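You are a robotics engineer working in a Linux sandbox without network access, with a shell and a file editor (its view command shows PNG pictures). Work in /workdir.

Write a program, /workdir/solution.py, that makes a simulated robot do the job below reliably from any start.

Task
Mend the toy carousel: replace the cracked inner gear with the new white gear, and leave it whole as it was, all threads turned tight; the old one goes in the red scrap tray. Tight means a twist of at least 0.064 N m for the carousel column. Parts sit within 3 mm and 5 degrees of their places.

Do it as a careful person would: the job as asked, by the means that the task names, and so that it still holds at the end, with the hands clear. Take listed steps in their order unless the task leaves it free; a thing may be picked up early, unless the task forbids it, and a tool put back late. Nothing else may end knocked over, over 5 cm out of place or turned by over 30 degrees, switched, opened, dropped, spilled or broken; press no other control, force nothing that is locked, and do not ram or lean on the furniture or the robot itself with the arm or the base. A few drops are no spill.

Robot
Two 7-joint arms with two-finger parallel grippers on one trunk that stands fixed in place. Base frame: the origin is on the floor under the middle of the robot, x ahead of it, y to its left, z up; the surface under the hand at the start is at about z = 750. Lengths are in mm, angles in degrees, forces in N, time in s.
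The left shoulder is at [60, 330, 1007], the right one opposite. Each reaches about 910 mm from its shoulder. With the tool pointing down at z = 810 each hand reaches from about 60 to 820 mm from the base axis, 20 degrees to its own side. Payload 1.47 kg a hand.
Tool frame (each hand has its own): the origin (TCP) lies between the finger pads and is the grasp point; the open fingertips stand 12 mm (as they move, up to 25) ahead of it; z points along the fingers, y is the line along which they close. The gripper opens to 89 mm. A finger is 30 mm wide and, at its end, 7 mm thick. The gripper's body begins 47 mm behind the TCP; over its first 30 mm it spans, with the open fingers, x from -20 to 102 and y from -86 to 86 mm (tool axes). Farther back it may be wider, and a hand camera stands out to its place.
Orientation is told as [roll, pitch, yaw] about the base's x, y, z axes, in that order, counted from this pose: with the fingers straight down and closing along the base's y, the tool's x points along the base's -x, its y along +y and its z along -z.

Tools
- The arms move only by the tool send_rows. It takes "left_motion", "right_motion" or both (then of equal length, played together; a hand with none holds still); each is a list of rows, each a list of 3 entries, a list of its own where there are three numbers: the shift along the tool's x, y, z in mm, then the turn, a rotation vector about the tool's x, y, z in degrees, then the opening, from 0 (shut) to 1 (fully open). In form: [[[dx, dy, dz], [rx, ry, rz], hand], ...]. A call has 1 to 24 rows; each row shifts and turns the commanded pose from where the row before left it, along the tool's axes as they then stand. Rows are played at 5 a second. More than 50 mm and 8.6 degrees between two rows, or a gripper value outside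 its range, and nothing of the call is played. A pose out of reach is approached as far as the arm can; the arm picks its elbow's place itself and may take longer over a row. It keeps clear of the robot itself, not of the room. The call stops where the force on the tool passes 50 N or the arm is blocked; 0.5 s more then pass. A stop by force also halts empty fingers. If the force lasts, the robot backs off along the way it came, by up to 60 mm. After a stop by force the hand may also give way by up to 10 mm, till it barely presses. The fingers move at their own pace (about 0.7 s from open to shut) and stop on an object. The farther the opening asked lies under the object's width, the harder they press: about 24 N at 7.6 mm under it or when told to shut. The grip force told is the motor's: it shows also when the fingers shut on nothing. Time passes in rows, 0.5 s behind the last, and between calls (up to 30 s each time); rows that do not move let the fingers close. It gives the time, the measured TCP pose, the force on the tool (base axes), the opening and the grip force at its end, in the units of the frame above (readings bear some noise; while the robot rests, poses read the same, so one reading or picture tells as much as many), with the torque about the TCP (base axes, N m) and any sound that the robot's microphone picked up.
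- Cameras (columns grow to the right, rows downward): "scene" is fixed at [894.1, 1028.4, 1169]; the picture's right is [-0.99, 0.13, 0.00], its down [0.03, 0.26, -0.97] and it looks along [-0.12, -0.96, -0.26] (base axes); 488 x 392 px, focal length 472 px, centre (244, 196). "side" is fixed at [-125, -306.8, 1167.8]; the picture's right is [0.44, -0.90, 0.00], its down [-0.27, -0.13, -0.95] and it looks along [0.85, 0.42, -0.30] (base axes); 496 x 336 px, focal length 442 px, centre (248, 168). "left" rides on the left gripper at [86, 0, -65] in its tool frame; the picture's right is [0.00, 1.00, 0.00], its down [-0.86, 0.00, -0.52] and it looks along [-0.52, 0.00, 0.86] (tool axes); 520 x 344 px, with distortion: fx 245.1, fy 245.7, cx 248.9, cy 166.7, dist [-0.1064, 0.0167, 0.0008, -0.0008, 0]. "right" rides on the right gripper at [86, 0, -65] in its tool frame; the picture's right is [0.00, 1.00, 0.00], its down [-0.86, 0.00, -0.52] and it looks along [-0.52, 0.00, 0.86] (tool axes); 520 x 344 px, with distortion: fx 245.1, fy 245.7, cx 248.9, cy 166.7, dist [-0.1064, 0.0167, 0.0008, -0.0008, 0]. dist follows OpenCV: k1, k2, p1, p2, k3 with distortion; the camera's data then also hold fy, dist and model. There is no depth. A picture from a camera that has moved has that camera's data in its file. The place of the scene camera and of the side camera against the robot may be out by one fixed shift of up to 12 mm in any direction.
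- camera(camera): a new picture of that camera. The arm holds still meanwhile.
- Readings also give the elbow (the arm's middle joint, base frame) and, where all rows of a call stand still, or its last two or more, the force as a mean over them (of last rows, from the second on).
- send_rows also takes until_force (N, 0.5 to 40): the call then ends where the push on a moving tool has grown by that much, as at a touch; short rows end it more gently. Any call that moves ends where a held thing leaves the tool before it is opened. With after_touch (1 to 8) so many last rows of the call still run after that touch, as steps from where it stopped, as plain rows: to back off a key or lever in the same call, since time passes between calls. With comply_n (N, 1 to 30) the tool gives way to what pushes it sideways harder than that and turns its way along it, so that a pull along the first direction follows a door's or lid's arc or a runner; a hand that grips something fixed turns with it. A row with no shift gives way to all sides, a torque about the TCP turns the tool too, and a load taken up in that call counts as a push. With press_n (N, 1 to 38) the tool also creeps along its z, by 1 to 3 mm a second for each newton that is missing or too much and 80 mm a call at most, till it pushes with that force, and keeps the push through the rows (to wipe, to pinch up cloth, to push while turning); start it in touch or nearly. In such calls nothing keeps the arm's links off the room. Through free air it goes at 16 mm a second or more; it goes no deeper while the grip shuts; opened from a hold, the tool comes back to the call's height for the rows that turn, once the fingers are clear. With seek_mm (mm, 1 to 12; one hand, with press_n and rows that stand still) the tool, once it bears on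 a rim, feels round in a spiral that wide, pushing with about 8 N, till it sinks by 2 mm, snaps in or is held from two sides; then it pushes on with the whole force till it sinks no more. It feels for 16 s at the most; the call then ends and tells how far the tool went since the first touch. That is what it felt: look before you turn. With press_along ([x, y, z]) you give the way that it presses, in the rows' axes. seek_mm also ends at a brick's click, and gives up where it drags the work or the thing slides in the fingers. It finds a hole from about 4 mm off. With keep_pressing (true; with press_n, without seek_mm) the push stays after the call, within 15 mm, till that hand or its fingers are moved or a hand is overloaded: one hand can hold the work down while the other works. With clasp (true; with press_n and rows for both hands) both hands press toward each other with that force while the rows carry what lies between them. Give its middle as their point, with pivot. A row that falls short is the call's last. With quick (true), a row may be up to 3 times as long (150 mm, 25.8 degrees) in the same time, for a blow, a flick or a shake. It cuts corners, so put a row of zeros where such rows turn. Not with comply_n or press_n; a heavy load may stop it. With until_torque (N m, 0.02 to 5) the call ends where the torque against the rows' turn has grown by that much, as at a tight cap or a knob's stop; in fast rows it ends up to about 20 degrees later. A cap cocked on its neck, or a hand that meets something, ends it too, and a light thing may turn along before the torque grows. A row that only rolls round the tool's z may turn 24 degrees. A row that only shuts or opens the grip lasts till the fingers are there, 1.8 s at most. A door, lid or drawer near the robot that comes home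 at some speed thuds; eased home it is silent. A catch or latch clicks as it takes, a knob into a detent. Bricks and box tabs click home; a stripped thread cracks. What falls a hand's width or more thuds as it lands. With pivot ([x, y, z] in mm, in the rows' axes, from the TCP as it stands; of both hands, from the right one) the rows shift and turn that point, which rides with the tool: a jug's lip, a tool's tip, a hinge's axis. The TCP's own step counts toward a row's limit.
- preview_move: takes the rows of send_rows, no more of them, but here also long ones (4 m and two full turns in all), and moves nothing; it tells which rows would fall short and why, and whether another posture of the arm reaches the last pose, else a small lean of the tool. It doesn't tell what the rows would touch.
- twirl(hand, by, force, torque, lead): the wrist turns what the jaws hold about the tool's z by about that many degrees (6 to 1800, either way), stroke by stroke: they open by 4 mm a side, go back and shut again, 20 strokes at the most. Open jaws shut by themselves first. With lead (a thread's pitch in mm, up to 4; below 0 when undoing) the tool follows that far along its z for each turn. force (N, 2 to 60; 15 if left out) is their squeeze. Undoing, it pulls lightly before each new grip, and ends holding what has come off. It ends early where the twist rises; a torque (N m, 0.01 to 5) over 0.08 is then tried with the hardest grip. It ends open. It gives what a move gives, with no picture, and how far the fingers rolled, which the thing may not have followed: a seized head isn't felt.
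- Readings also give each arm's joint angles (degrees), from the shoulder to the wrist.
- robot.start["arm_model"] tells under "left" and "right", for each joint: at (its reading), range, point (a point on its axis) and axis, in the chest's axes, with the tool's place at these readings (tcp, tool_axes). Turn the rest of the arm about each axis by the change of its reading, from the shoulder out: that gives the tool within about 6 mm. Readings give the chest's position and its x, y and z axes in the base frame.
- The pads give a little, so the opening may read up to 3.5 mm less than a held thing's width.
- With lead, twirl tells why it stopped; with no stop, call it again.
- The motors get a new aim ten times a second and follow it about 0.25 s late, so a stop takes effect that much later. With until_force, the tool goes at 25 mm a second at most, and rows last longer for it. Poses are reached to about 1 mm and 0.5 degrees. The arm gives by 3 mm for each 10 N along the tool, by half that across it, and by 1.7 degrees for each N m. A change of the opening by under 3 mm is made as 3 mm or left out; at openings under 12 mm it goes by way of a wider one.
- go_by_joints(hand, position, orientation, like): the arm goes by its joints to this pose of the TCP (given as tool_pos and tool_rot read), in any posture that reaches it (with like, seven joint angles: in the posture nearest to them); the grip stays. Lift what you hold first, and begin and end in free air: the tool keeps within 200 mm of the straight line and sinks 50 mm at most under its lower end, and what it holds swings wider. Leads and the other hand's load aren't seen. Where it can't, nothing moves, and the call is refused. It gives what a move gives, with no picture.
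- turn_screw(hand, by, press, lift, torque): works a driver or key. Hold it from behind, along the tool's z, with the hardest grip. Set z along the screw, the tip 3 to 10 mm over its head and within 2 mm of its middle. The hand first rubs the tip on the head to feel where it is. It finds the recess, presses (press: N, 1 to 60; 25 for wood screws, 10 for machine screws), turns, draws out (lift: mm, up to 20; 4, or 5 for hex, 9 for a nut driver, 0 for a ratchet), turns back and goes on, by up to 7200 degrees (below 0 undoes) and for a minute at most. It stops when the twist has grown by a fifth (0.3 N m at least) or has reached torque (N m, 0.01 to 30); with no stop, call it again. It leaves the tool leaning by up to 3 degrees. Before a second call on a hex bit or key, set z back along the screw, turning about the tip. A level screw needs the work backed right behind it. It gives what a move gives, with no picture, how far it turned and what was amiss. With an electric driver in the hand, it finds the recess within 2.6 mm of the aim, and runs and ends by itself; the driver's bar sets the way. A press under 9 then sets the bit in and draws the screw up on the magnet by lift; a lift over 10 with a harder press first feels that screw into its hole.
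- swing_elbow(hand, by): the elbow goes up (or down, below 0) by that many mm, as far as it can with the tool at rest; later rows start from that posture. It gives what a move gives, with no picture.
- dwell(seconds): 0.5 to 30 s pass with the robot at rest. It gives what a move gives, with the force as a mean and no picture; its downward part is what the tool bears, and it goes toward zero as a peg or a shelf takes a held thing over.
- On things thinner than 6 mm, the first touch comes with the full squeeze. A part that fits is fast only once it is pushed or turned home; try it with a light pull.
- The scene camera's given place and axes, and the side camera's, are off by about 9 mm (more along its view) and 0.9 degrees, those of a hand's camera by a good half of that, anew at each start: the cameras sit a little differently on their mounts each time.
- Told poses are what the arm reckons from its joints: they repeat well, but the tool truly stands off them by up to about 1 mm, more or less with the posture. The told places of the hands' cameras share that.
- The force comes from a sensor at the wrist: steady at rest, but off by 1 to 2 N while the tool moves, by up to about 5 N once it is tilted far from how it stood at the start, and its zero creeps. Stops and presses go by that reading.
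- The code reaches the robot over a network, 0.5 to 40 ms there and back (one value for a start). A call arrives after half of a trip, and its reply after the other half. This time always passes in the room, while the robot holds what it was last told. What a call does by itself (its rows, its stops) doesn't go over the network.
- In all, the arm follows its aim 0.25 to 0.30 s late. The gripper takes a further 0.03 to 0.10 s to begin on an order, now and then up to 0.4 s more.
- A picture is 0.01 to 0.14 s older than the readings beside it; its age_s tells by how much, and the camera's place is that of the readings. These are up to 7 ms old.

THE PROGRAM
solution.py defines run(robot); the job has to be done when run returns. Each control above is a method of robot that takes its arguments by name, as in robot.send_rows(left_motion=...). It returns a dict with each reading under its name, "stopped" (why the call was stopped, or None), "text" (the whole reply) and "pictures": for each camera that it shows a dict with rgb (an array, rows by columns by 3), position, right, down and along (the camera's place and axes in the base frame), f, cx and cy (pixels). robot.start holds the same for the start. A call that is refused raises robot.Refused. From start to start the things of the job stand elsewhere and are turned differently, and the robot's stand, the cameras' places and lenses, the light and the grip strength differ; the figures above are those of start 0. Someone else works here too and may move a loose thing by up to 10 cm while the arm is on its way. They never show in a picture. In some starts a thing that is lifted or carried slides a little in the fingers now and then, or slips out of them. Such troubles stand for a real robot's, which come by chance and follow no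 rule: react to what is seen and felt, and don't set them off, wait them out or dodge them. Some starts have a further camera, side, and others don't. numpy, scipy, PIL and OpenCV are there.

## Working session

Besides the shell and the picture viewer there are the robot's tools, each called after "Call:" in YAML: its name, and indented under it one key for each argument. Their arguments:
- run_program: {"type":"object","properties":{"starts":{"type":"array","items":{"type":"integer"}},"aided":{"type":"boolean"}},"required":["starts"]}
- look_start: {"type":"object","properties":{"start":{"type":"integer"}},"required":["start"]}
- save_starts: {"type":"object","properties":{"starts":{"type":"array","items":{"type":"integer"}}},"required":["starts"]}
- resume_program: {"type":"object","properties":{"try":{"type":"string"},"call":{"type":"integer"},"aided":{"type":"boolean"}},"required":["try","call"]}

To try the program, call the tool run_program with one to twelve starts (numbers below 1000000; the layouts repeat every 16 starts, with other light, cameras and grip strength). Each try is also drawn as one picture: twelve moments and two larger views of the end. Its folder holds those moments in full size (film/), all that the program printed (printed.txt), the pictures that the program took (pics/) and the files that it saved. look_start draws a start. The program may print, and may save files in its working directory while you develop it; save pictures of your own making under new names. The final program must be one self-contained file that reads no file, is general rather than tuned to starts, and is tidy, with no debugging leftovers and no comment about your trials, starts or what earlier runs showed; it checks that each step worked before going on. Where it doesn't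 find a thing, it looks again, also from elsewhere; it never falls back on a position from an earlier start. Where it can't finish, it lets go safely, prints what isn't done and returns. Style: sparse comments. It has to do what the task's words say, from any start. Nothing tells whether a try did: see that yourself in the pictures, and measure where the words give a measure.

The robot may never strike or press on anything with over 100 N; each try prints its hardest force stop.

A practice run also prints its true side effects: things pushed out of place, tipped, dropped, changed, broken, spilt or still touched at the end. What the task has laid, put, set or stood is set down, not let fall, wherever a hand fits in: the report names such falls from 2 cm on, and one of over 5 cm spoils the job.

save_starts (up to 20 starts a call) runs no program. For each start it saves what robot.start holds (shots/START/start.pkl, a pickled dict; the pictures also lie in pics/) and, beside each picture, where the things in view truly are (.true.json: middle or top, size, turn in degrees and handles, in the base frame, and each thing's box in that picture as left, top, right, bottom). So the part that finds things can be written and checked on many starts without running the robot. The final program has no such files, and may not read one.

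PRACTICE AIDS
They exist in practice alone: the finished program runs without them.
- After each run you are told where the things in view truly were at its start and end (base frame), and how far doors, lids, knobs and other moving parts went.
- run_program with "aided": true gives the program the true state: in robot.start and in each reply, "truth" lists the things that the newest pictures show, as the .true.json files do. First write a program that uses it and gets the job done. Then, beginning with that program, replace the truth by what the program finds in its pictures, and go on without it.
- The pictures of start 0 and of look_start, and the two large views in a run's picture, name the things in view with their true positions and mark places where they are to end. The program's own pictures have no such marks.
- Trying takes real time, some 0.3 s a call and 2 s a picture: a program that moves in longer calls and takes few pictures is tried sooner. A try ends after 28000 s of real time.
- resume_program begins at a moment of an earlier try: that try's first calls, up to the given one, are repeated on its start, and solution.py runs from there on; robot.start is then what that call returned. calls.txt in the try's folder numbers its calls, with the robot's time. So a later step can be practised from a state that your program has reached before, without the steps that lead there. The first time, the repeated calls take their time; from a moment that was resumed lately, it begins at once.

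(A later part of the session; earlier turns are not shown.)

View /workdir/dev/m_scene.png

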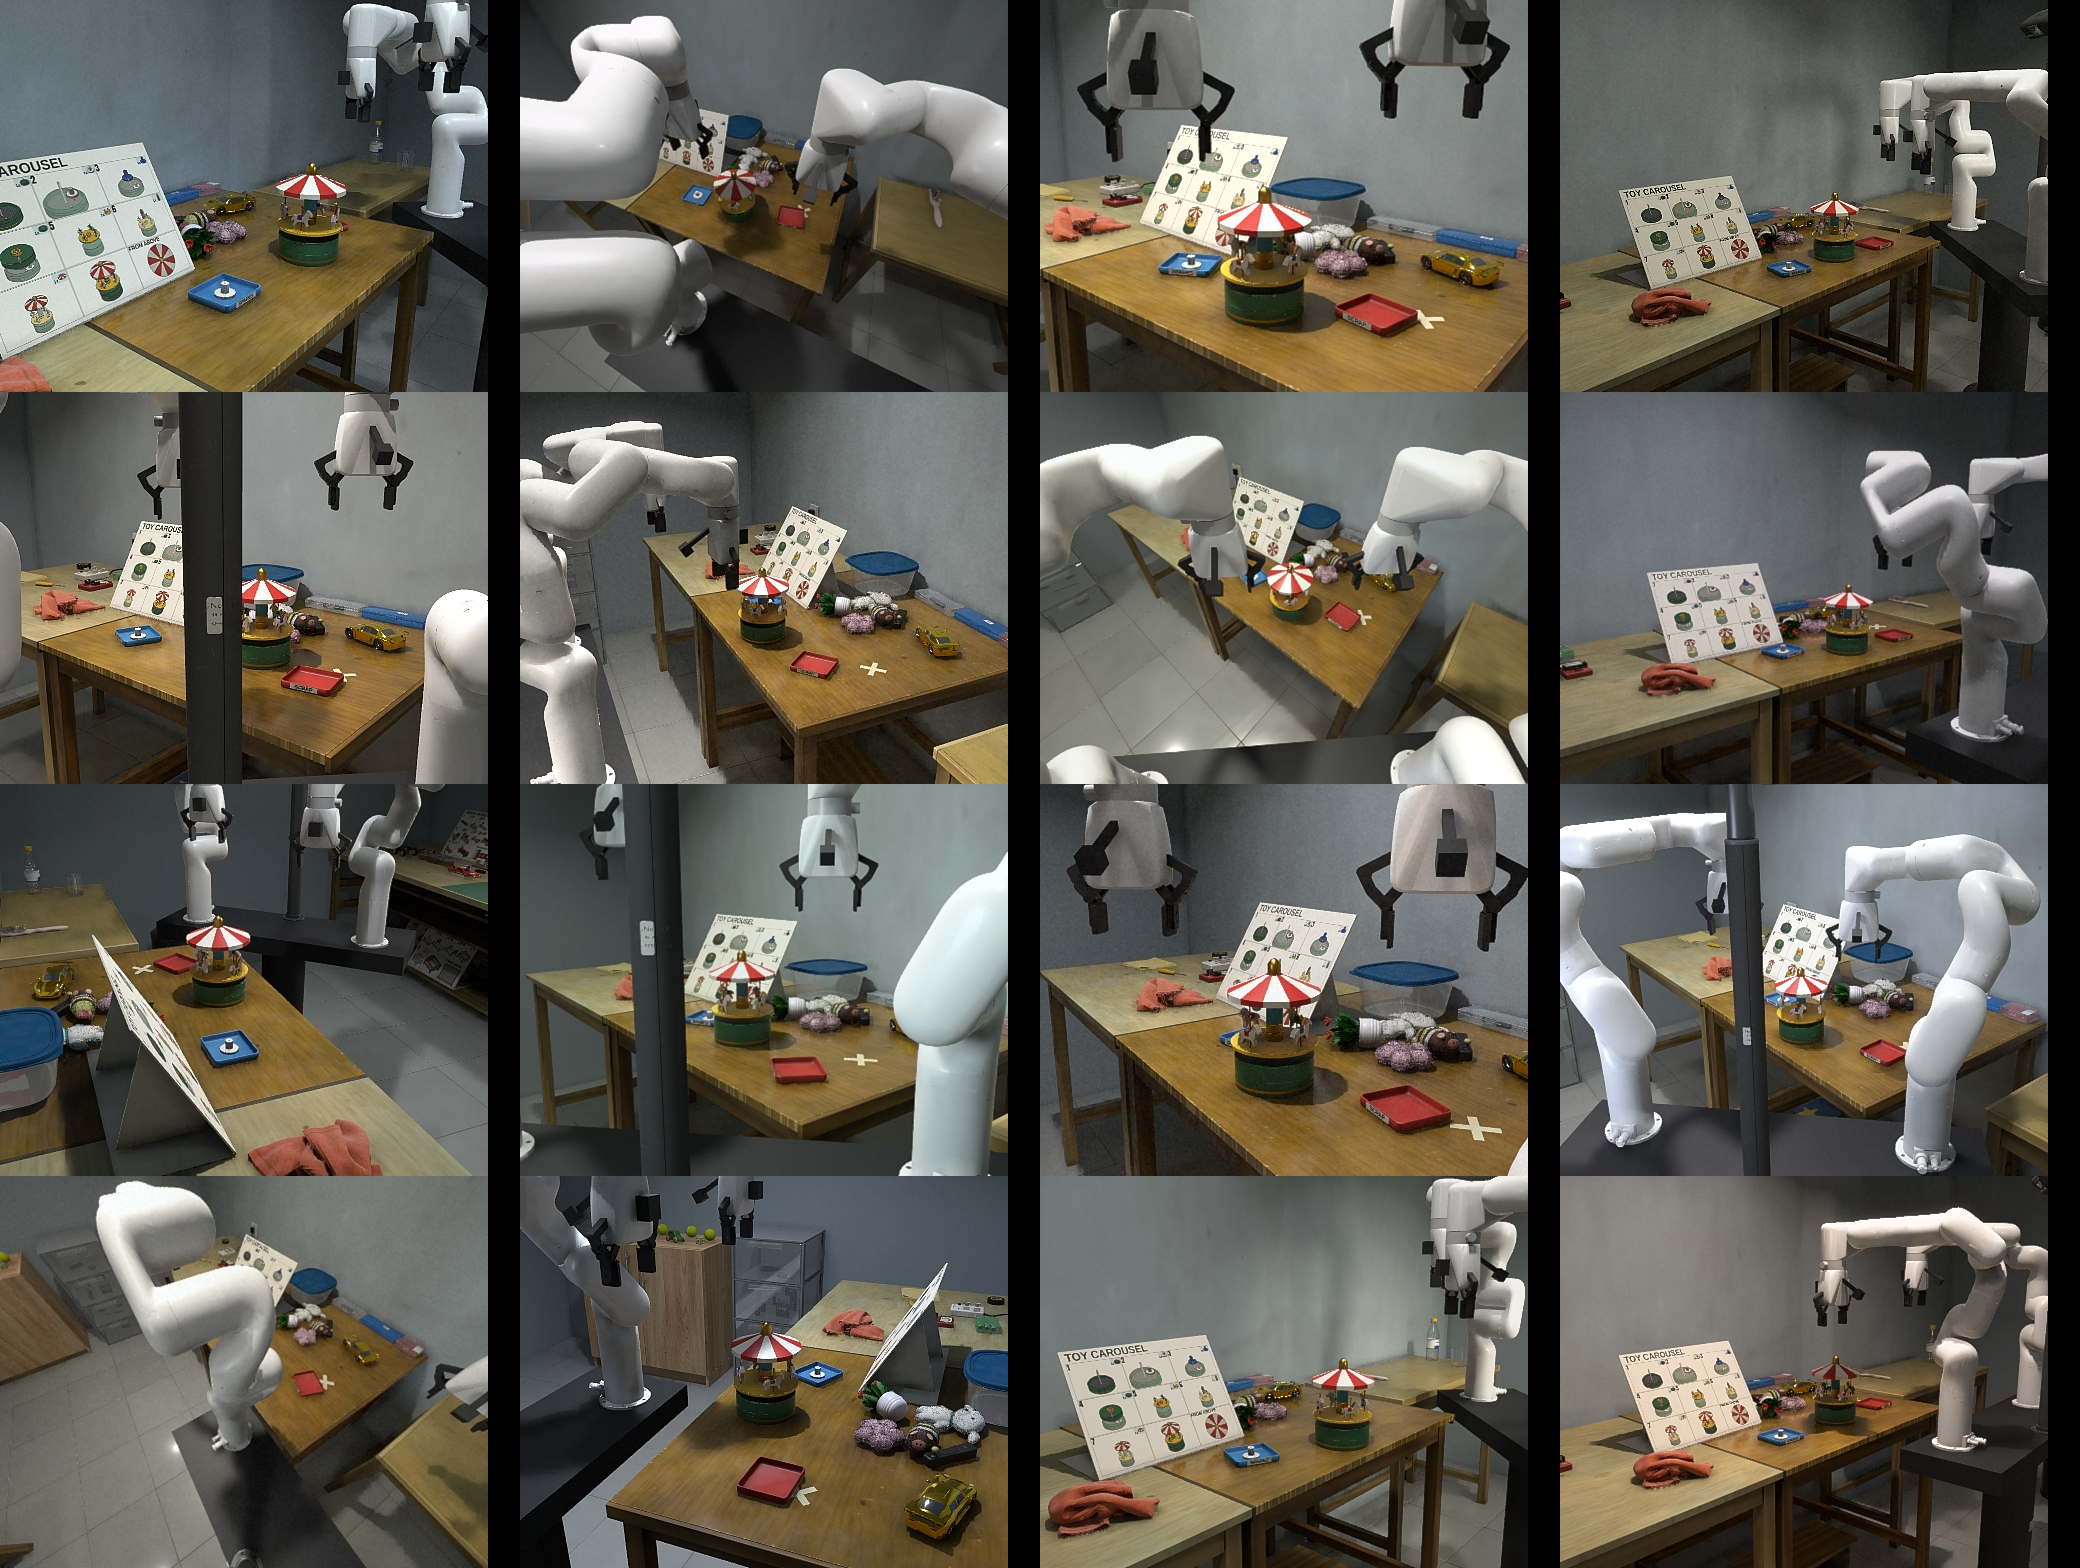

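View /workdir/dev/m_left.png

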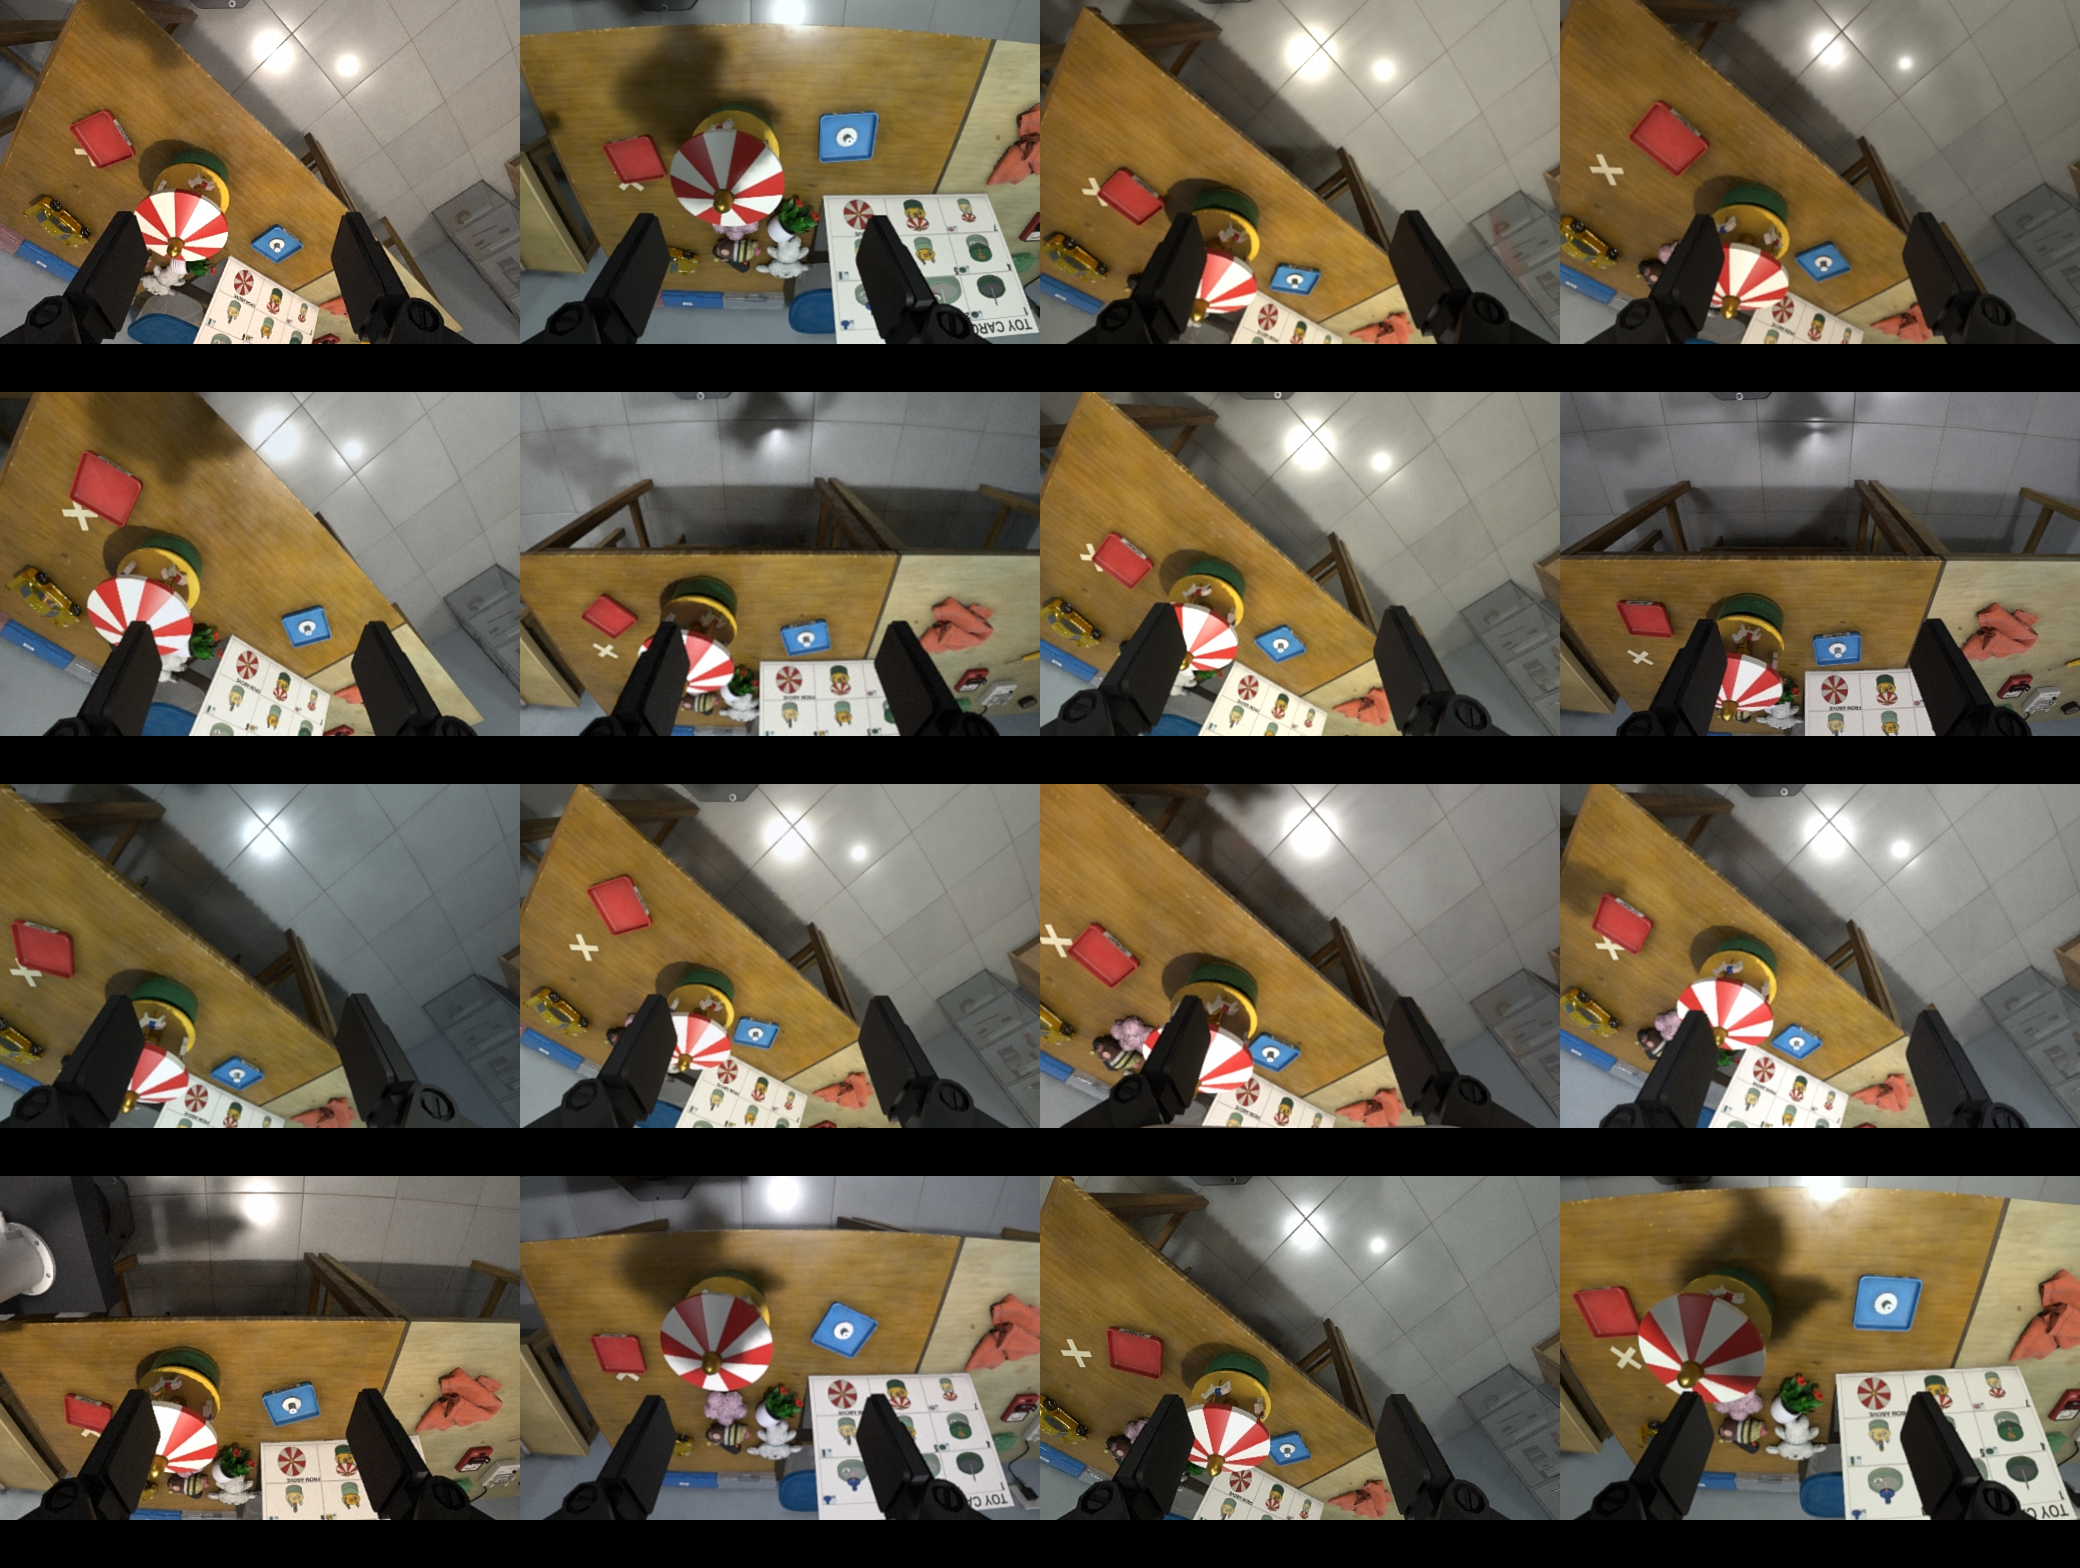

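```bash
cd /workdir; cat > dev/lib.py <<'E'
import numpy as np, cv2
from scipy.spatial.transform import Rotation as Rot

R0 = np.diag([-1.0, 1.0, -1.0])
def ori(roll=0, pitch=0, yaw=0):
    return Rot.from_euler('xyz', [roll, pitch, yaw], degrees=True).as_matrix() @ R0
def rpy(R):
    return Rot.from_matrix(R @ R0).as_euler('xyz', degrees=True)

class Hand:
    def __init__(s, bot, name):
        s.b, s.n = bot, name
        s.g = min(1.0, bot.last[name + '_grip_width'] / 88.7)
    @property
    def p(s): return np.array(s.b.last[s.n + '_tool_pos'], float)
    @property
    def R(s): return ori(*s.b.last[s.n + '_tool_rot'])
    def rows(s, p, R, g=None, step=40, turn=8, p0=None, Ra=None):
        p0 = s.p if p0 is None else p0
        Ra = s.R if Ra is None else Ra
        R = Ra if R is None else R
        g = s.g if g is None else g
        d = np.array(p, float) - p0
        rv = Rot.from_matrix(Ra.T @ R).as_rotvec(degrees=True)
        n = int(max(1, np.ceil(np.linalg.norm(d) / step), np.ceil(np.linalg.norm(rv) / turn)))
        out = []
        for i in range(n):
            Ri = Ra @ Rot.from_rotvec(rv * i / n, degrees=True).as_matrix()
            out.append([(Ri.T @ d / n).tolist(), (rv / n).tolist(), float(g)])
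        return out
    def send(s, rows, **k):
        for i in range(0, len(rows), 24):
            r = s.b.call('send_rows', **{s.n + '_motion': rows[i:i + 24]}, **k)
            s.g = rows[i:i+24][-1][2]
            if r['stopped']: break
        return r
    def go(s, p, R=None, g=None, step=40, turn=8, **k):
        r = s.send(s.rows(p, R, g, step, turn), **k)
        print('go', s.n, np.round(p, 1), '->', s.state(), r['stopped'])
        return r
    def grip(s, g, n=1):
        r = s.send([[[0,0,0],[0,0,0],g]]*n)
        print('grip', g, s.state(), r['stopped'])
        return r
    def state(s):
        L = s.b.last
        return ' '.join(f"{k}={L.get(s.n+'_'+k)}" for k in ('tool_pos','tool_rot','force','ft_torque','grip_width','finger_force','joint angles'))
    def look(s, cam_pos, target, up=(0,0,1)):
        al = np.array(target, float) - cam_pos; al /= np.linalg.norm(al)
        dn = np.array(up, float) - al * (al @ up); dn /= np.linalg.norm(dn)
        rt = np.cross(dn, al)
        C = np.array([[0, 1, 0], [-0.8563, 0, -0.5165], [-0.5165, 0, 0.8563]]).T
        R = np.stack([rt, dn, al], 1) @ C.T
        R = Rot.from_matrix(R).as_matrix()
        return np.array(cam_pos) - R @ [86, 0, -65], R
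    def pic(s):
        return s.b.call('camera', camera=s.n)['pictures'][s.n]

class Bot:
    def __init__(s, robot):
        s.robot = robot; s.last = dict(robot.start); s.truth = {}
        s.note(robot.start)
        s.L, s.Rt = Hand(s, 'left'), Hand(s, 'right')
    def note(s, r):
        for t in r.get('truth') or []:
            s.truth[t['name']] = t
    def call(s, f, **k):
        r = getattr(s.robot, f)(**k)
        s.last.update(r); s.note(r)
        return r
E
cat > dev/e1.py <<'E'
def run(robot):
    b = Bot(robot); L = b.L
    print(type(robot.start.get('truth')), robot.start.get('truth'))
    print([a for a in dir(robot) if not a.startswith('_')])
    c = np.array([479., 370, 0])
    r = L.go([380, 600, 1130], ori())
    print(r['text'], r.keys(), list(r.get('pictures', {})))
    for y, z in [(640, 900), (560, 850), (720, 850), (640, 980)]:
        p, R = L.look(np.array([470., y, z + 110]), [700, y, z])
        L.go(p, R)
        L.pic()
    p, R = L.look(np.array([420., 582, 900]), [476, 582, 766])
    L.go(p, R); L.pic()
    L.go([400, 600, 1050], ori())
    for a, h in [(0, 950), (0, 890)]:
        p, R = L.look(np.array([330., 560, h]), [479, 370, 860])
        print(p, rpy(R))
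        L.go(p + [0,0,60], R); L.pic()
E
cat > dev/mk.sh <<'E'
#!/bin/bash
cat /workdir/dev/lib.py /workdir/dev/$1.py > /workdir/solution.py
E
chmod +x dev/mk.sh; dev/mk.sh e1
```

```text
(no output)
```

Call:
run_program:
  starts: [1]
  aided: true

```text
start 1: the program ran to its end; ended at 15 s after 16 calls; force stops 0; side effects: none; picture: runs/002_start1/film.png
truly, at the start (base frame, mm): carousel base middle [479.0, 370.0, 804.0], turned -72.0 degrees; white gear middle [476.0, 582.0, 766.0], turned -85.0 degrees; carousel cover middle [479.0, 370.0, 799.0], turned -72.0 degrees; horse platform middle [479.0, 370.0, 855.0], turned -72.0 degrees; striped canopy middle [479.0, 370.0, 941.0], turned -72.0 degrees; carousel column middle [479.0, 370.0, 888.0], turned -72.0 degrees; scrap tray top [532.0, 147.0, 754.0], turned -79.0 degrees; red scrap tray middle [532.0, 147.0, 759.0], turned -79.0 degrees; blue spares dish middle [476.0, 582.0, 759.0], turned -85.0 degrees
truly, at the end (base frame, mm): carousel base middle [479.0, 370.0, 804.0], turned -72.0 degrees; white gear middle [476.0, 582.0, 766.0], turned -85.0 degrees; carousel cover middle [479.0, 370.0, 799.0], turned -72.0 degrees; horse platform middle [479.0, 370.0, 855.0], turned -72.0 degrees; striped canopy middle [479.0, 370.0, 941.0], turned -72.0 degrees; carousel column middle [479.0, 370.0, 888.0], turned -72.0 degrees; scrap tray top [532.0, 147.0, 754.0], turned -79.0 degrees; blue spares dish middle [476.0, 582.0, 759.0], turned -85.0 degrees; artificial plant middle [683.0, 484.0, 781.0], turned -129.0 degrees; red scrap tray middle [532.0, 147.0, 759.0], turned -79.0 degrees; plush flower middle [692.0, 351.0, 768.0]
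truly, parts that move: light button slides from 0 (shut) to 3 (open) mm: -0 at the start, -0 to -0 on the way, -0 at the end; drive stick turns from 0 (shut) to 25 (open) degrees: -0 at the start, -0 to -0 on the way, -0 at the end
 'left_force', 'left_ft_torque', 'left_grip_width', 'left_finger_force', 'left_joint angles', 'left_elbow', 'right_tool_pos', 'right_tool_rot', 'right_force', 'right_ft_torque', 'right_grip_width', 'right_finger_force', 'right_joint angles', 'right_elbow', "left joints allow a turn about the tool's z of", 'chest position', 'chest axes', 'head pan, tilt', 'truth', 'pictures']) []
go left [ 577.6  640.  1003. ] -> tool_pos=[577.2, 640.4, 1003.1] tool_rot=[0.1, -33.1, 0.1] force=[-1.2, 1.3, -0.4] ft_torque=[-0.18, -0.19, -0.08] grip_width=88.8 finger_force=0.1 joint angles=[-55.8, 8.0, 21.5, 112.7, 27.3, 35.0, 125.9] None
go left [577.6 560.  953. ] -> tool_pos=[577.9, 559.7, 952.3] tool_rot=[0.2, -33.3, -0.1] force=[-1.1, 1.6, -0.7] ft_torque=[-0.21, -0.21, -0.1] grip_width=88.8 finger_force=0.0 joint angles=[-50.3, 4.2, 25.0, 126.5, 32.9, 22.5, 126.5] None
go left [577.6 720.  953. ] -> tool_pos=[578.0, 721.1, 952.6] tool_rot=[-0.2, -33.5, -0.1] force=[-1.1, 1.4, -0.3] ft_torque=[-0.2, -0.18, -0.09] grip_width=88.8 finger_force=0.0 joint angles=[-60.4, 21.5, 21.1, 103.2, 26.5, 34.1, 118.2] None
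go left [ 577.6  640.  1083. ] -> tool_pos=[577.2, 639.3, 1083.3] tool_rot=[0.0, -33.5, 0.2] force=[-1.1, 1.3, -1.2] ft_torque=[-0.19, -0.25, -0.08] grip_width=88.8 finger_force=0.1 joint angles=[-56.0, 4.3, 20.4, 104.3, 24.4, 46.3, 131.2] None
go left [495.6 582.  823.1] -> tool_pos=[495.3, 582.6, 823.3] tool_rot=[0.0, 8.5, -0.2] force=[0.8, -0.1, 0.4] ft_torque=[0.02, 0.1, -0.01] grip_width=88.8 finger_force=0.1 joint angles=[-45.2, 23.2, 18.2, 111.4, -13.6, 54.8, 160.5] None
go left [ 400  600 1050] -> tool_pos=[399.8, 599.0, 1049.9] tool_rot=[-0.1, -0.2, 0.1] force=[0.2, -0.2, 0.0] ft_torque=[0.04, 0.03, -0.01] grip_width=88.8 finger_force=0.1 joint angles=[-52.0, -9.3, 12.4, 113.1, 2.2, 75.9, 139.8] None
[396.50349155 475.19688996 952.59193741] [ 3.18055468e-15 -3.84602369e+01 -5.18960842e+01]
go left [ 396.5  475.2 1012.6] -> tool_pos=[396.7, 475.1, 1012.8] tool_rot=[0.1, -38.2, -52.0] force=[-1.6, 1.1, 0.5] ft_torque=[-0.07, -0.15, 0.06] grip_width=88.8 finger_force=0.0 joint angles=[-43.7, -21.2, -1.6, 136.4, 39.0, 74.5, 68.8] None
[394.33418622 477.96311824 917.4237582 ] [ 2.22638828e-14 -5.18201197e+01 -5.18960842e+01]
go left [394.3 478.  977.4] -> tool_pos=[394.0, 478.2, 977.2] tool_rot=[-0.1, -51.9, -51.9] force=[-1.7, 1.0, 0.7] ft_torque=[0.01, -0.11, 0.11] grip_width=88.8 finger_force=0.0 joint angles=[-43.6, -14.0, -8.5, 140.0, 49.6, 76.9, 54.2] None
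```

```bash
cd /workdir; ls runs/002_start1 runs/002_start1/pics; head -c 3500 runs/002_start1/printed.txt | tail -c 1900; cat > dev/mont.py <<'E'
import sys
from PIL import Image, ImageDraw
# usage: out scale cols rot files...
out, sc, cols, rot = sys.argv[1], float(sys.argv[2]), int(sys.argv[3]), int(sys.argv[4])
ims=[]
for f in sys.argv[5:]:
    im=Image.open(f).convert('RGB').rotate(rot,expand=True)
    im=im.resize((int(im.width*sc),int(im.height*sc)),Image.LANCZOS)
    ImageDraw.Draw(im).text((3,3),'/'.join(f.split('/')[-3:]).replace('/pics',''),fill=(255,255,0))
    ims.append(im)
w=max(i.width for i in ims);h=max(i.height for i in ims)
M=Image.new('RGB',(w*min(cols,len(ims)),h*((len(ims)+cols-1)//cols)))
for k,i in enumerate(ims): M.paste(i,((k%cols)*w,(k//cols)*h))
M.save(out)
E
python3 dev/mont.py dev/v.png 1.5 2 180 $(ls runs/002_start1/pics/*left.png | grep -v 000_ | head -4);python3 dev/mont.py dev/v2.png 1.5 2 180 $(ls runs/002_start1/pics/*left.png | tail -3)
```

```text
runs/002_start1:
calls.txt
film
film.png
pics
printed.txt
solution.py

runs/002_start1/pics:
000_left.json
000_left.png
000_right.json
000_right.png
000_scene.json
000_scene.png
000_side.json
000_side.png
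003_left.json
003_left.png
005_left.json
005_left.png
008_left.json
008_left.png
010_left.json
010_left.png
012_left.json
012_left.png
016_left.json
016_left.png
018_left.json
018_left.png
 0.0, -0.1]
left_force: [0.2, -0.4, -0.4]
left_ft_torque: [0.05, 0.04, -0.01]
left_grip_width: 88.8
left_finger_force: 0.0
left_joint angles: [-62.6, -11.0, 19.5, 101.0, 3.7, 89.4, 136.4]
left_elbow: [72.1, 316.1, 1303.7]
right_tool_pos: [386.0, 67.1, 1083.4]
right_tool_rot: [0.0, 0.0, 0.0]
right_force: [0.2, -0.1, 0.0]
right_ft_torque: [0.01, 0.03, -0.01]
right_grip_width: 88.8
right_finger_force: 0.0
right_joint angles: [46.9, 7.2, 4.1, 89.2, -0.5, 83.6, -129.0]
right_elbow: [117.9, -262.9, 1291.1]
left joints allow a turn about the tool's z of: [310.0, -40.0]
chest position: [0.1, -0.1, 1007.0]
chest axes: [[1.0, 0.0, 0.0], [0.0, 1.0, 0.0002], [0.0, -0.0002, 1.0]]
head pan, tilt: [23.3, 48.0] dict_keys(['stopped', 'text', 'time_s', 'left_tool_pos', 'left_tool_rot', 'left_force', 'left_ft_torque', 'left_grip_width', 'left_finger_force', 'left_joint angles', 'left_elbow', 'right_tool_pos', 'right_tool_rot', 'right_force', 'right_ft_torque', 'right_grip_width', 'right_finger_force', 'right_joint angles', 'right_elbow', "left joints allow a turn about the tool's z of", 'chest position', 'chest axes', 'head pan, tilt', 'truth', 'pictures']) []
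go left [ 577.6  640.  1003. ] -> tool_pos=[577.2, 640.4, 1003.1] tool_rot=[0.1, -33.1, 0.1] force=[-1.2, 1.3, -0.4] ft_torque=[-0.18, -0.19, -0.08] grip_width=88.8 finger_force=0.1 joint angles=[-55.8, 8.0, 21.5, 112.7, 27.3, 35.0, 125.9] None
go left [577.6 560.  953. ] -> tool_pos=[577.9, 559.7, 952.3] tool_rot=[0.2, -33.3, -0.1] force=[-1.1, 1.6, -0.7] ft_torque=[-0.21, -0.21, -0.1] grip_width=88.8 finger_force=0.0 joint angles=[-50.3, 4.2, 25.0, 126.5, 32.9, 22.5, 126.5] None
go left [577.6 720.  953. ] -> tool_pos=[578.0, 721.1, 952.6] tool_rot=[-0.2, -33.5, -0.1] force=[-1.1, 1.4, -0.3] ft_torque=[-0.2, -0.18, -0.09] grip_width=88.8 finger_force=0.0 joint angles=[-60.4, 21.5, 21.1, 103.2, 26.5, 34.1, 118.2] None
go left [ 5
```

View /workdir/dev/v.png

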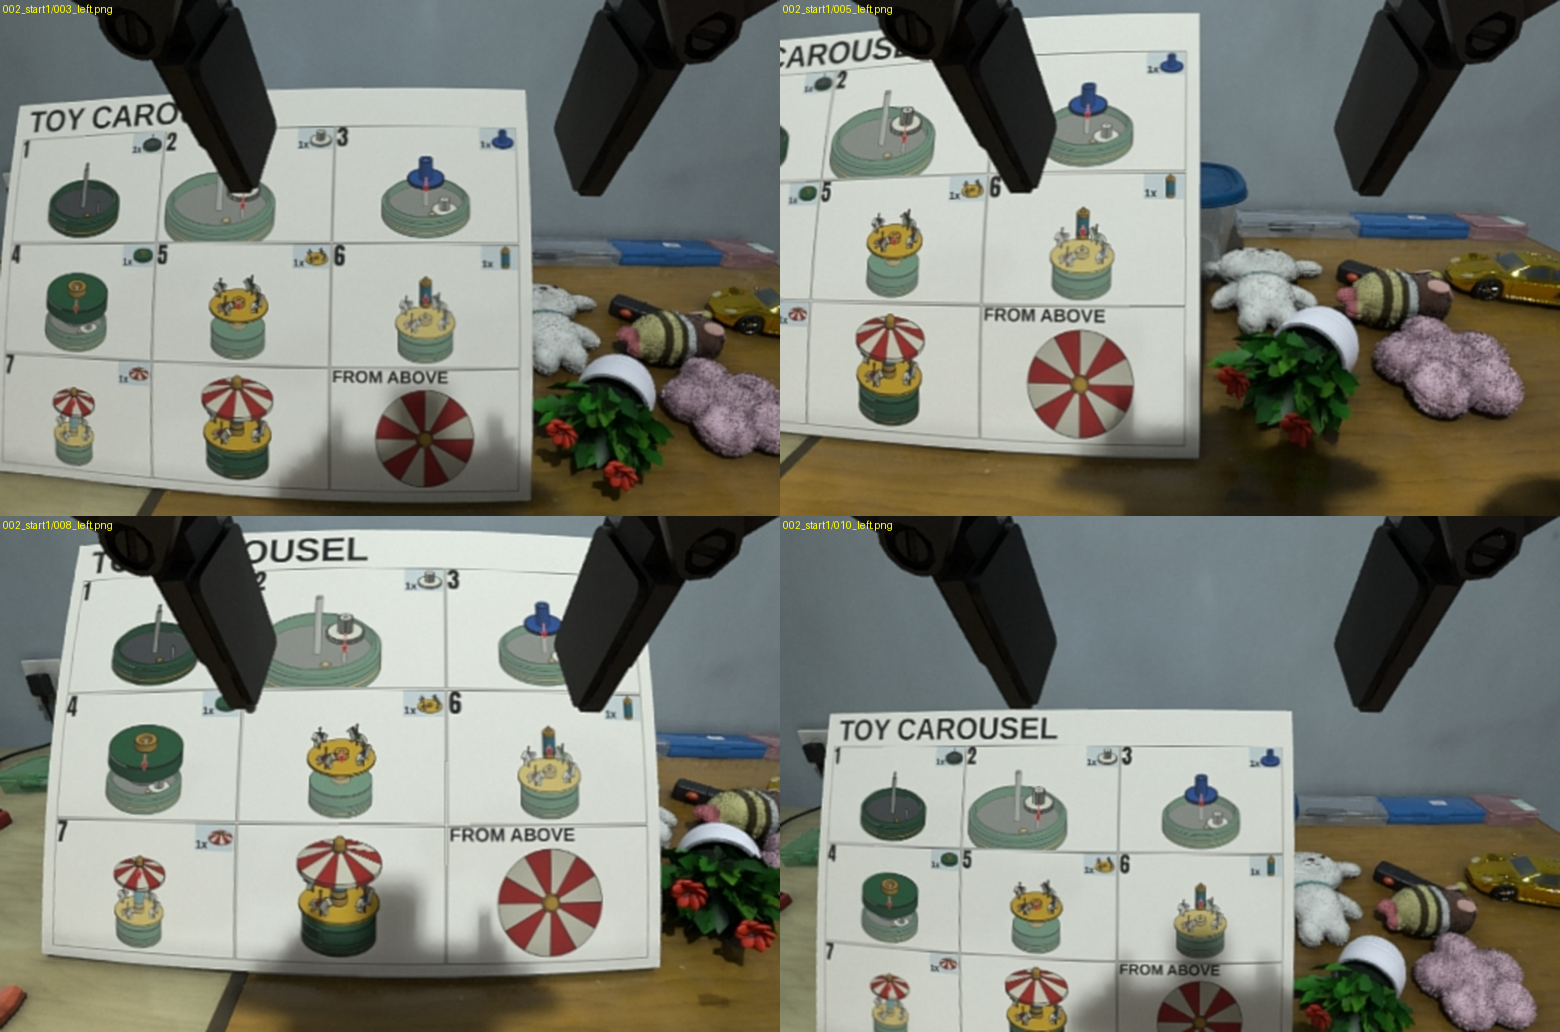

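View /workdir/dev/v2.png

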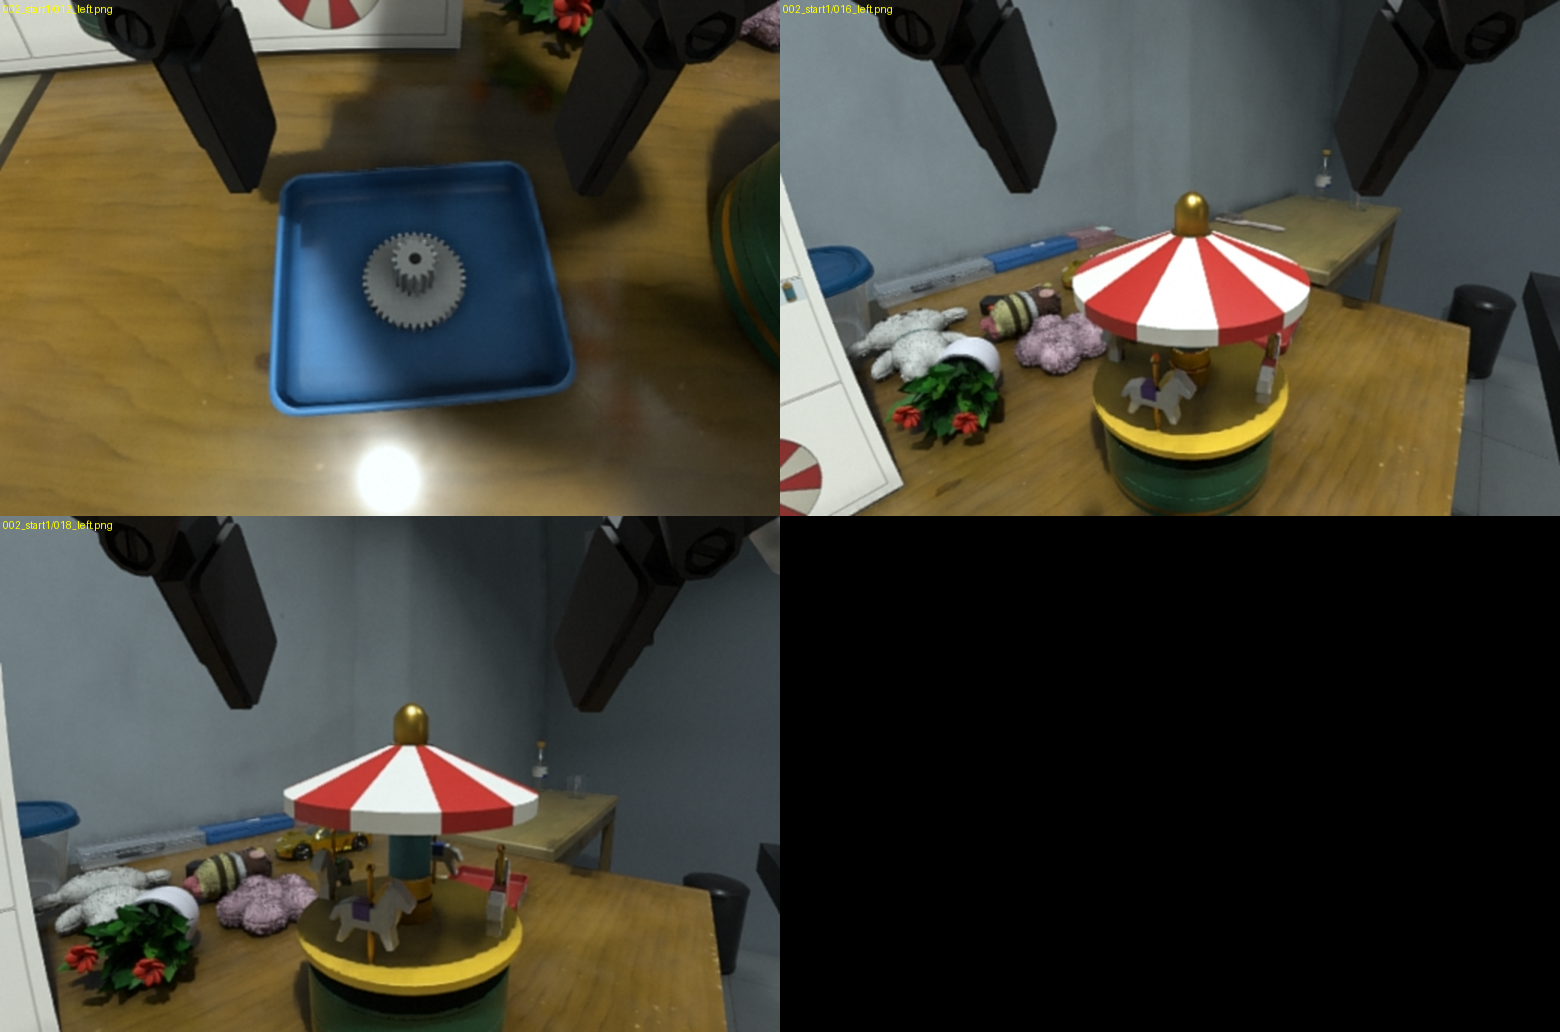

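```bash
cd /workdir; cat > dev/e2.py <<'E'
def run(robot):
    b = Bot(robot); L = b.L
    c = np.array([479., 370, 0])
    z = lambda h, c=c: np.array([c[0], c[1], h])
    L.go(z(1030), ori(), 0.5); L.pic()
    L.go(z(977), ori(), 0.5, until_force=5)
    L.pic()
    L.grip(0); L.pic()
    for h in (979, 982, 987, 997, 1040):
        L.go(z(h), ori(), step=3 if h<1000 else 20)
    L.pic(); b.call('camera', camera='side')
    b.call('dwell', seconds=1); print(L.state())
    print(b.truth)
E
dev/mk.sh e2
```

```text
(no output)
```

Call:
run_program:
  starts: [1]
  aided: true

```text
start 1: the program ran to its end; ended at 13 s after 14 calls; force stops 0; side effects: carousel canopy is still touched; picture: runs/003_start1/film.png
truly, at the start (base frame, mm): carousel base middle [479.0, 370.0, 804.0], turned -72.0 degrees; white gear middle [476.0, 582.0, 766.0], turned -85.0 degrees; carousel cover middle [479.0, 370.0, 799.0], turned -72.0 degrees; horse platform middle [479.0, 370.0, 855.0], turned -72.0 degrees; striped canopy middle [479.0, 370.0, 941.0], turned -72.0 degrees; carousel column middle [479.0, 370.0, 888.0], turned -72.0 degrees; scrap tray top [532.0, 147.0, 754.0], turned -79.0 degrees; red scrap tray middle [532.0, 147.0, 759.0], turned -79.0 degrees; blue spares dish middle [476.0, 582.0, 759.0], turned -85.0 degrees
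truly, at the end (base frame, mm): carousel base middle [479.0, 370.0, 804.0], turned -72.0 degrees; white gear middle [476.0, 582.0, 766.0], turned -85.0 degrees; carousel cover middle [479.0, 370.0, 799.0], turned -72.0 degrees; horse platform middle [479.0, 370.0, 855.0], turned -72.0 degrees; striped canopy middle [479.0, 371.0, 1003.0], turned -73.0 degrees; carousel column middle [479.0, 370.0, 888.0], turned -72.0 degrees; scrap tray top [532.0, 147.0, 754.0], turned -79.0 degrees; plush flower middle [692.0, 351.0, 768.0]; artificial plant middle [683.0, 484.0, 781.0], turned -129.0 degrees; blue spares dish middle [476.0, 582.0, 759.0], turned -85.0 degrees; red scrap tray middle [532.0, 147.0, 759.0], turned -79.0 degrees; striped plush pig middle [784.0, 349.0, 776.0]; drive stick middle [812.0, 296.0, 787.0], turned to -0.0 degrees (shut 0.0, open 25.0)
truly, parts that move: drive stick turns from 0 (shut) to 25 (open) degrees: -0 at the start, -0 to -0 on the way, -0 at the end
sel base', 'centre': [479.0, 370.0, 804.0], 'size': [140.0, 140.0, 108.0], 'yaw': -72.0, 'tilt': 0, 'foot_top_z': [750.0, 858.0]}, 'white gear': {'name': 'white gear', 'centre': [476.0, 582.0, 766.0], 'size': [40.0, 40.0, 25.0], 'yaw': -85.0, 'tilt': 0, 'foot_top_z': [754.0, 779.0]}, 'carousel cover': {'name': 'carousel cover', 'centre': [479.0, 370.0, 799.0], 'size': [140.0, 140.0, 43.0], 'yaw': -72.0, 'tilt': 0, 'foot_top_z': [778.0, 821.0]}, 'horse platform': {'name': 'horse platform', 'centre': [479.0, 370.0, 855.0], 'size': [152.0, 152.0, 63.0], 'yaw': -72.0, 'tilt': 0, 'foot_top_z': [824.0, 887.0]}, 'striped canopy': {'name': 'striped canopy', 'centre': [479.0, 371.0, 1003.0], 'size': [161.0, 161.0, 65.0], 'yaw': -73.0, 'tilt': 0, 'foot_top_z': [970.0, 1036.0]}, 'carousel column':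 {'name': 'carousel column', 'centre': [479.0, 370.0, 888.0], 'size': [30.0, 30.0, 84.0], 'yaw': -72.0, 'tilt': 0, 'foot_top_z': [846.0, 930.0]}, 'scrap tray': {'name': 'scrap tray', 'top': [532.0, 147.0, 754.0], 'size': [104.0, 94.0], 'yaw': -79.0}, 'red scrap tray': {'name': 'red scrap tray', 'centre': [532.0, 147.0, 759.0], 'size': [110.0, 100.0, 18.0], 'yaw': -79.0, 'tilt': 0, 'foot_top_z': [750.0, 768.0]}, 'blue spares dish': {'name': 'blue spares dish', 'centre': [476.0, 582.0, 759.0], 'size': [110.0, 100.0, 18.0], 'yaw': -85.0, 'tilt': 0, 'foot_top_z': [750.0, 768.0]}, 'plush flower': {'name': 'plush flower', 'centre': [692.0, 351.0, 768.0], 'corners': [[750.0, 345.0, 769.0], [701.0, 406.0, 769.0], [644.0, 332.0, 768.0], [696.0, 298.0, 765.0]], 'top_z': 786.0}, 'artificial plant': {'name': 'artificial plant', 'centre': [683.0, 484.0, 781.0], 'size': [114.0, 75.0, 114.0], 'yaw': -129.0, 'tilt': 88, 'foot_top_z': [727.0, 834.0]}, 'striped plush pig': {'name': 'striped plush pig', 'centre': [784.0, 349.0, 776.0], 'corners': [[809.0, 381.0, 776.0], [779.0, 404.0, 767.0], [761.0, 312.0, 777.0], [790.0, 300.0, 785.0]], 'top_z': 803.0}, 'drive stick': {'name': 'drive stick', 'centre': [812.0, 296.0, 787.0], 'moves': 'turns', 'axis': [0.69, -0.72, 0.0], 'pivot': [812.0, 296.0, 771.0], 'now': -0.0, 'shut_open': [0.0, 25.0]}, 'remote control': {'name': 'remote control', 'centre': [841.0, 329.0, 761.0], 'size': [120.0, 32.0, 23.0], 'yaw': -136.0, 'tilt': 0, 'foot_top_z': [750.0, 773.0]}, 'plush puppy': {'name': 'plush puppy', 'centre': [840.0, 481.0, 768.0], 'corners': [[888.0, 516.0, 777.0], [764.0, 512.0, 761.0], [762.0, 460.0, 760.0], [884.0, 439.0, 776.0]], 'top_z': 794.0}}
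```

```bash
cd /workdir; cut -c1-230 runs/003_start1/printed.txt | head -10; cat runs/003_start1/calls.txt | cut -c1-150;  python3 dev/mont.py dev/v.png 1 2 0 $(ls runs/003_start1/pics/*.png | grep -v 000_ | tail -4); sed -i "s/,'joint angles'))/))/" dev/lib.py
```

```text
go left [ 479.  370. 1030.] -> tool_pos=[478.8, 369.5, 1029.9] tool_rot=[0.0, 0.0, 0.1] force=[-0.1, 0.0, -0.1] ft_torque=[0.0, -0.02, -0.01] grip_width=44.4 finger_force=0.0 joint angles=[-57.5, -17.0, 46.1, 118.2, 12.6, 74.1, 16
go left [479. 370. 977.] -> tool_pos=[478.4, 370.3, 977.2] tool_rot=[0.0, -0.1, 0.1] force=[-0.1, -0.1, 0.1] ft_torque=[0.0, -0.02, 0.0] grip_width=44.4 finger_force=0.0 joint angles=[-57.1, -14.9, 47.8, 125.5, 12.1, 65.0, 164.6] 
grip 0 tool_pos=[478.4, 370.3, 977.3] tool_rot=[0.0, -0.1, 0.1] force=[-0.1, 0.0, -0.1] ft_torque=[-0.03, -0.03, 0.0] grip_width=22.8 finger_force=20.0 joint angles=[-57.1, -14.9, 47.8, 125.5, 12.1, 65.0, 164.6] None
go left [479. 370. 979.] -> tool_pos=[479.1, 369.8, 977.9] tool_rot=[0.1, 0.1, -0.3] force=[-1.2, 1.1, -1.4] ft_torque=[0.05, 0.0, 0.0] grip_width=22.8 finger_force=19.6 joint angles=[-57.1, -14.6, 47.9, 125.1, 11.7, 65.4, 164.6] 
go left [479. 370. 982.] -> tool_pos=[479.3, 369.9, 982.8] tool_rot=[0.1, 0.2, 0.1] force=[-1.3, 0.1, -0.8] ft_torque=[-0.04, 0.01, -0.01] grip_width=22.8 finger_force=19.2 joint angles=[-57.2, -14.7, 47.8, 124.4, 11.7, 66.3, 165.
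go left [479. 370. 987.] -> tool_pos=[479.1, 370.1, 986.9] tool_rot=[-0.3, 0.0, 0.1] force=[-0.3, -0.2, -1.5] ft_torque=[0.03, -0.04, 0.0] grip_width=22.8 finger_force=19.8 joint angles=[-57.0, -15.0, 47.2, 124.0, 12.3, 66.9, 164.
go left [479. 370. 997.] -> tool_pos=[479.0, 369.9, 997.4] tool_rot=[0.3, -0.3, 0.1] force=[-0.2, 0.0, -1.0] ft_torque=[-0.01, -0.04, 0.01] grip_width=22.8 finger_force=19.7 joint angles=[-56.8, -16.0, 46.8, 123.1, 12.2, 68.2, 164
go left [ 479.  370. 1040.] -> tool_pos=[478.9, 370.5, 1039.8] tool_rot=[-0.1, 0.1, -0.2] force=[-0.1, 0.1, -0.9] ft_torque=[-0.03, -0.03, 0.0] grip_width=22.8 finger_force=19.4 joint angles=[-56.6, -16.5, 45.0, 116.5, 12.0, 75.8,
tool_pos=[478.6, 370.8, 1039.7] tool_rot=[-0.1, 0.1, -0.2] force=[-0.3, -0.3, -1.1] ft_torque=[0.04, -0.03, 0.0] grip_width=22.8 finger_force=19.6 joint angles=[-56.6, -16.5, 44.9, 116.6, 12.1, 75.7, 163.9]
{'carousel base': {'name': 'carousel base', 'centre': [479.0, 370.0, 804.0], 'size': [140.0, 140.0, 108.0], 'yaw': -72.0, 'tilt': 0, 'foot_top_z': [750.0, 858.0]}, 'white gear': {'name': 'white gear', 'centre': [476.0, 582.0, 766.
1 1.8 s send_rows
2 1.8 s camera
3 4.4 s send_rows
4 4.4 s camera
5 5.6 s send_rows
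6 5.6 s camera
7 6.4 s send_rows
8 7.3 s send_rows
9 8.3 s send_rows
10 9.6 s send_rows
11 11.3 s send_rows
12 11.3 s camera
13 11.4 s camera
14 12.9 s dwell
```

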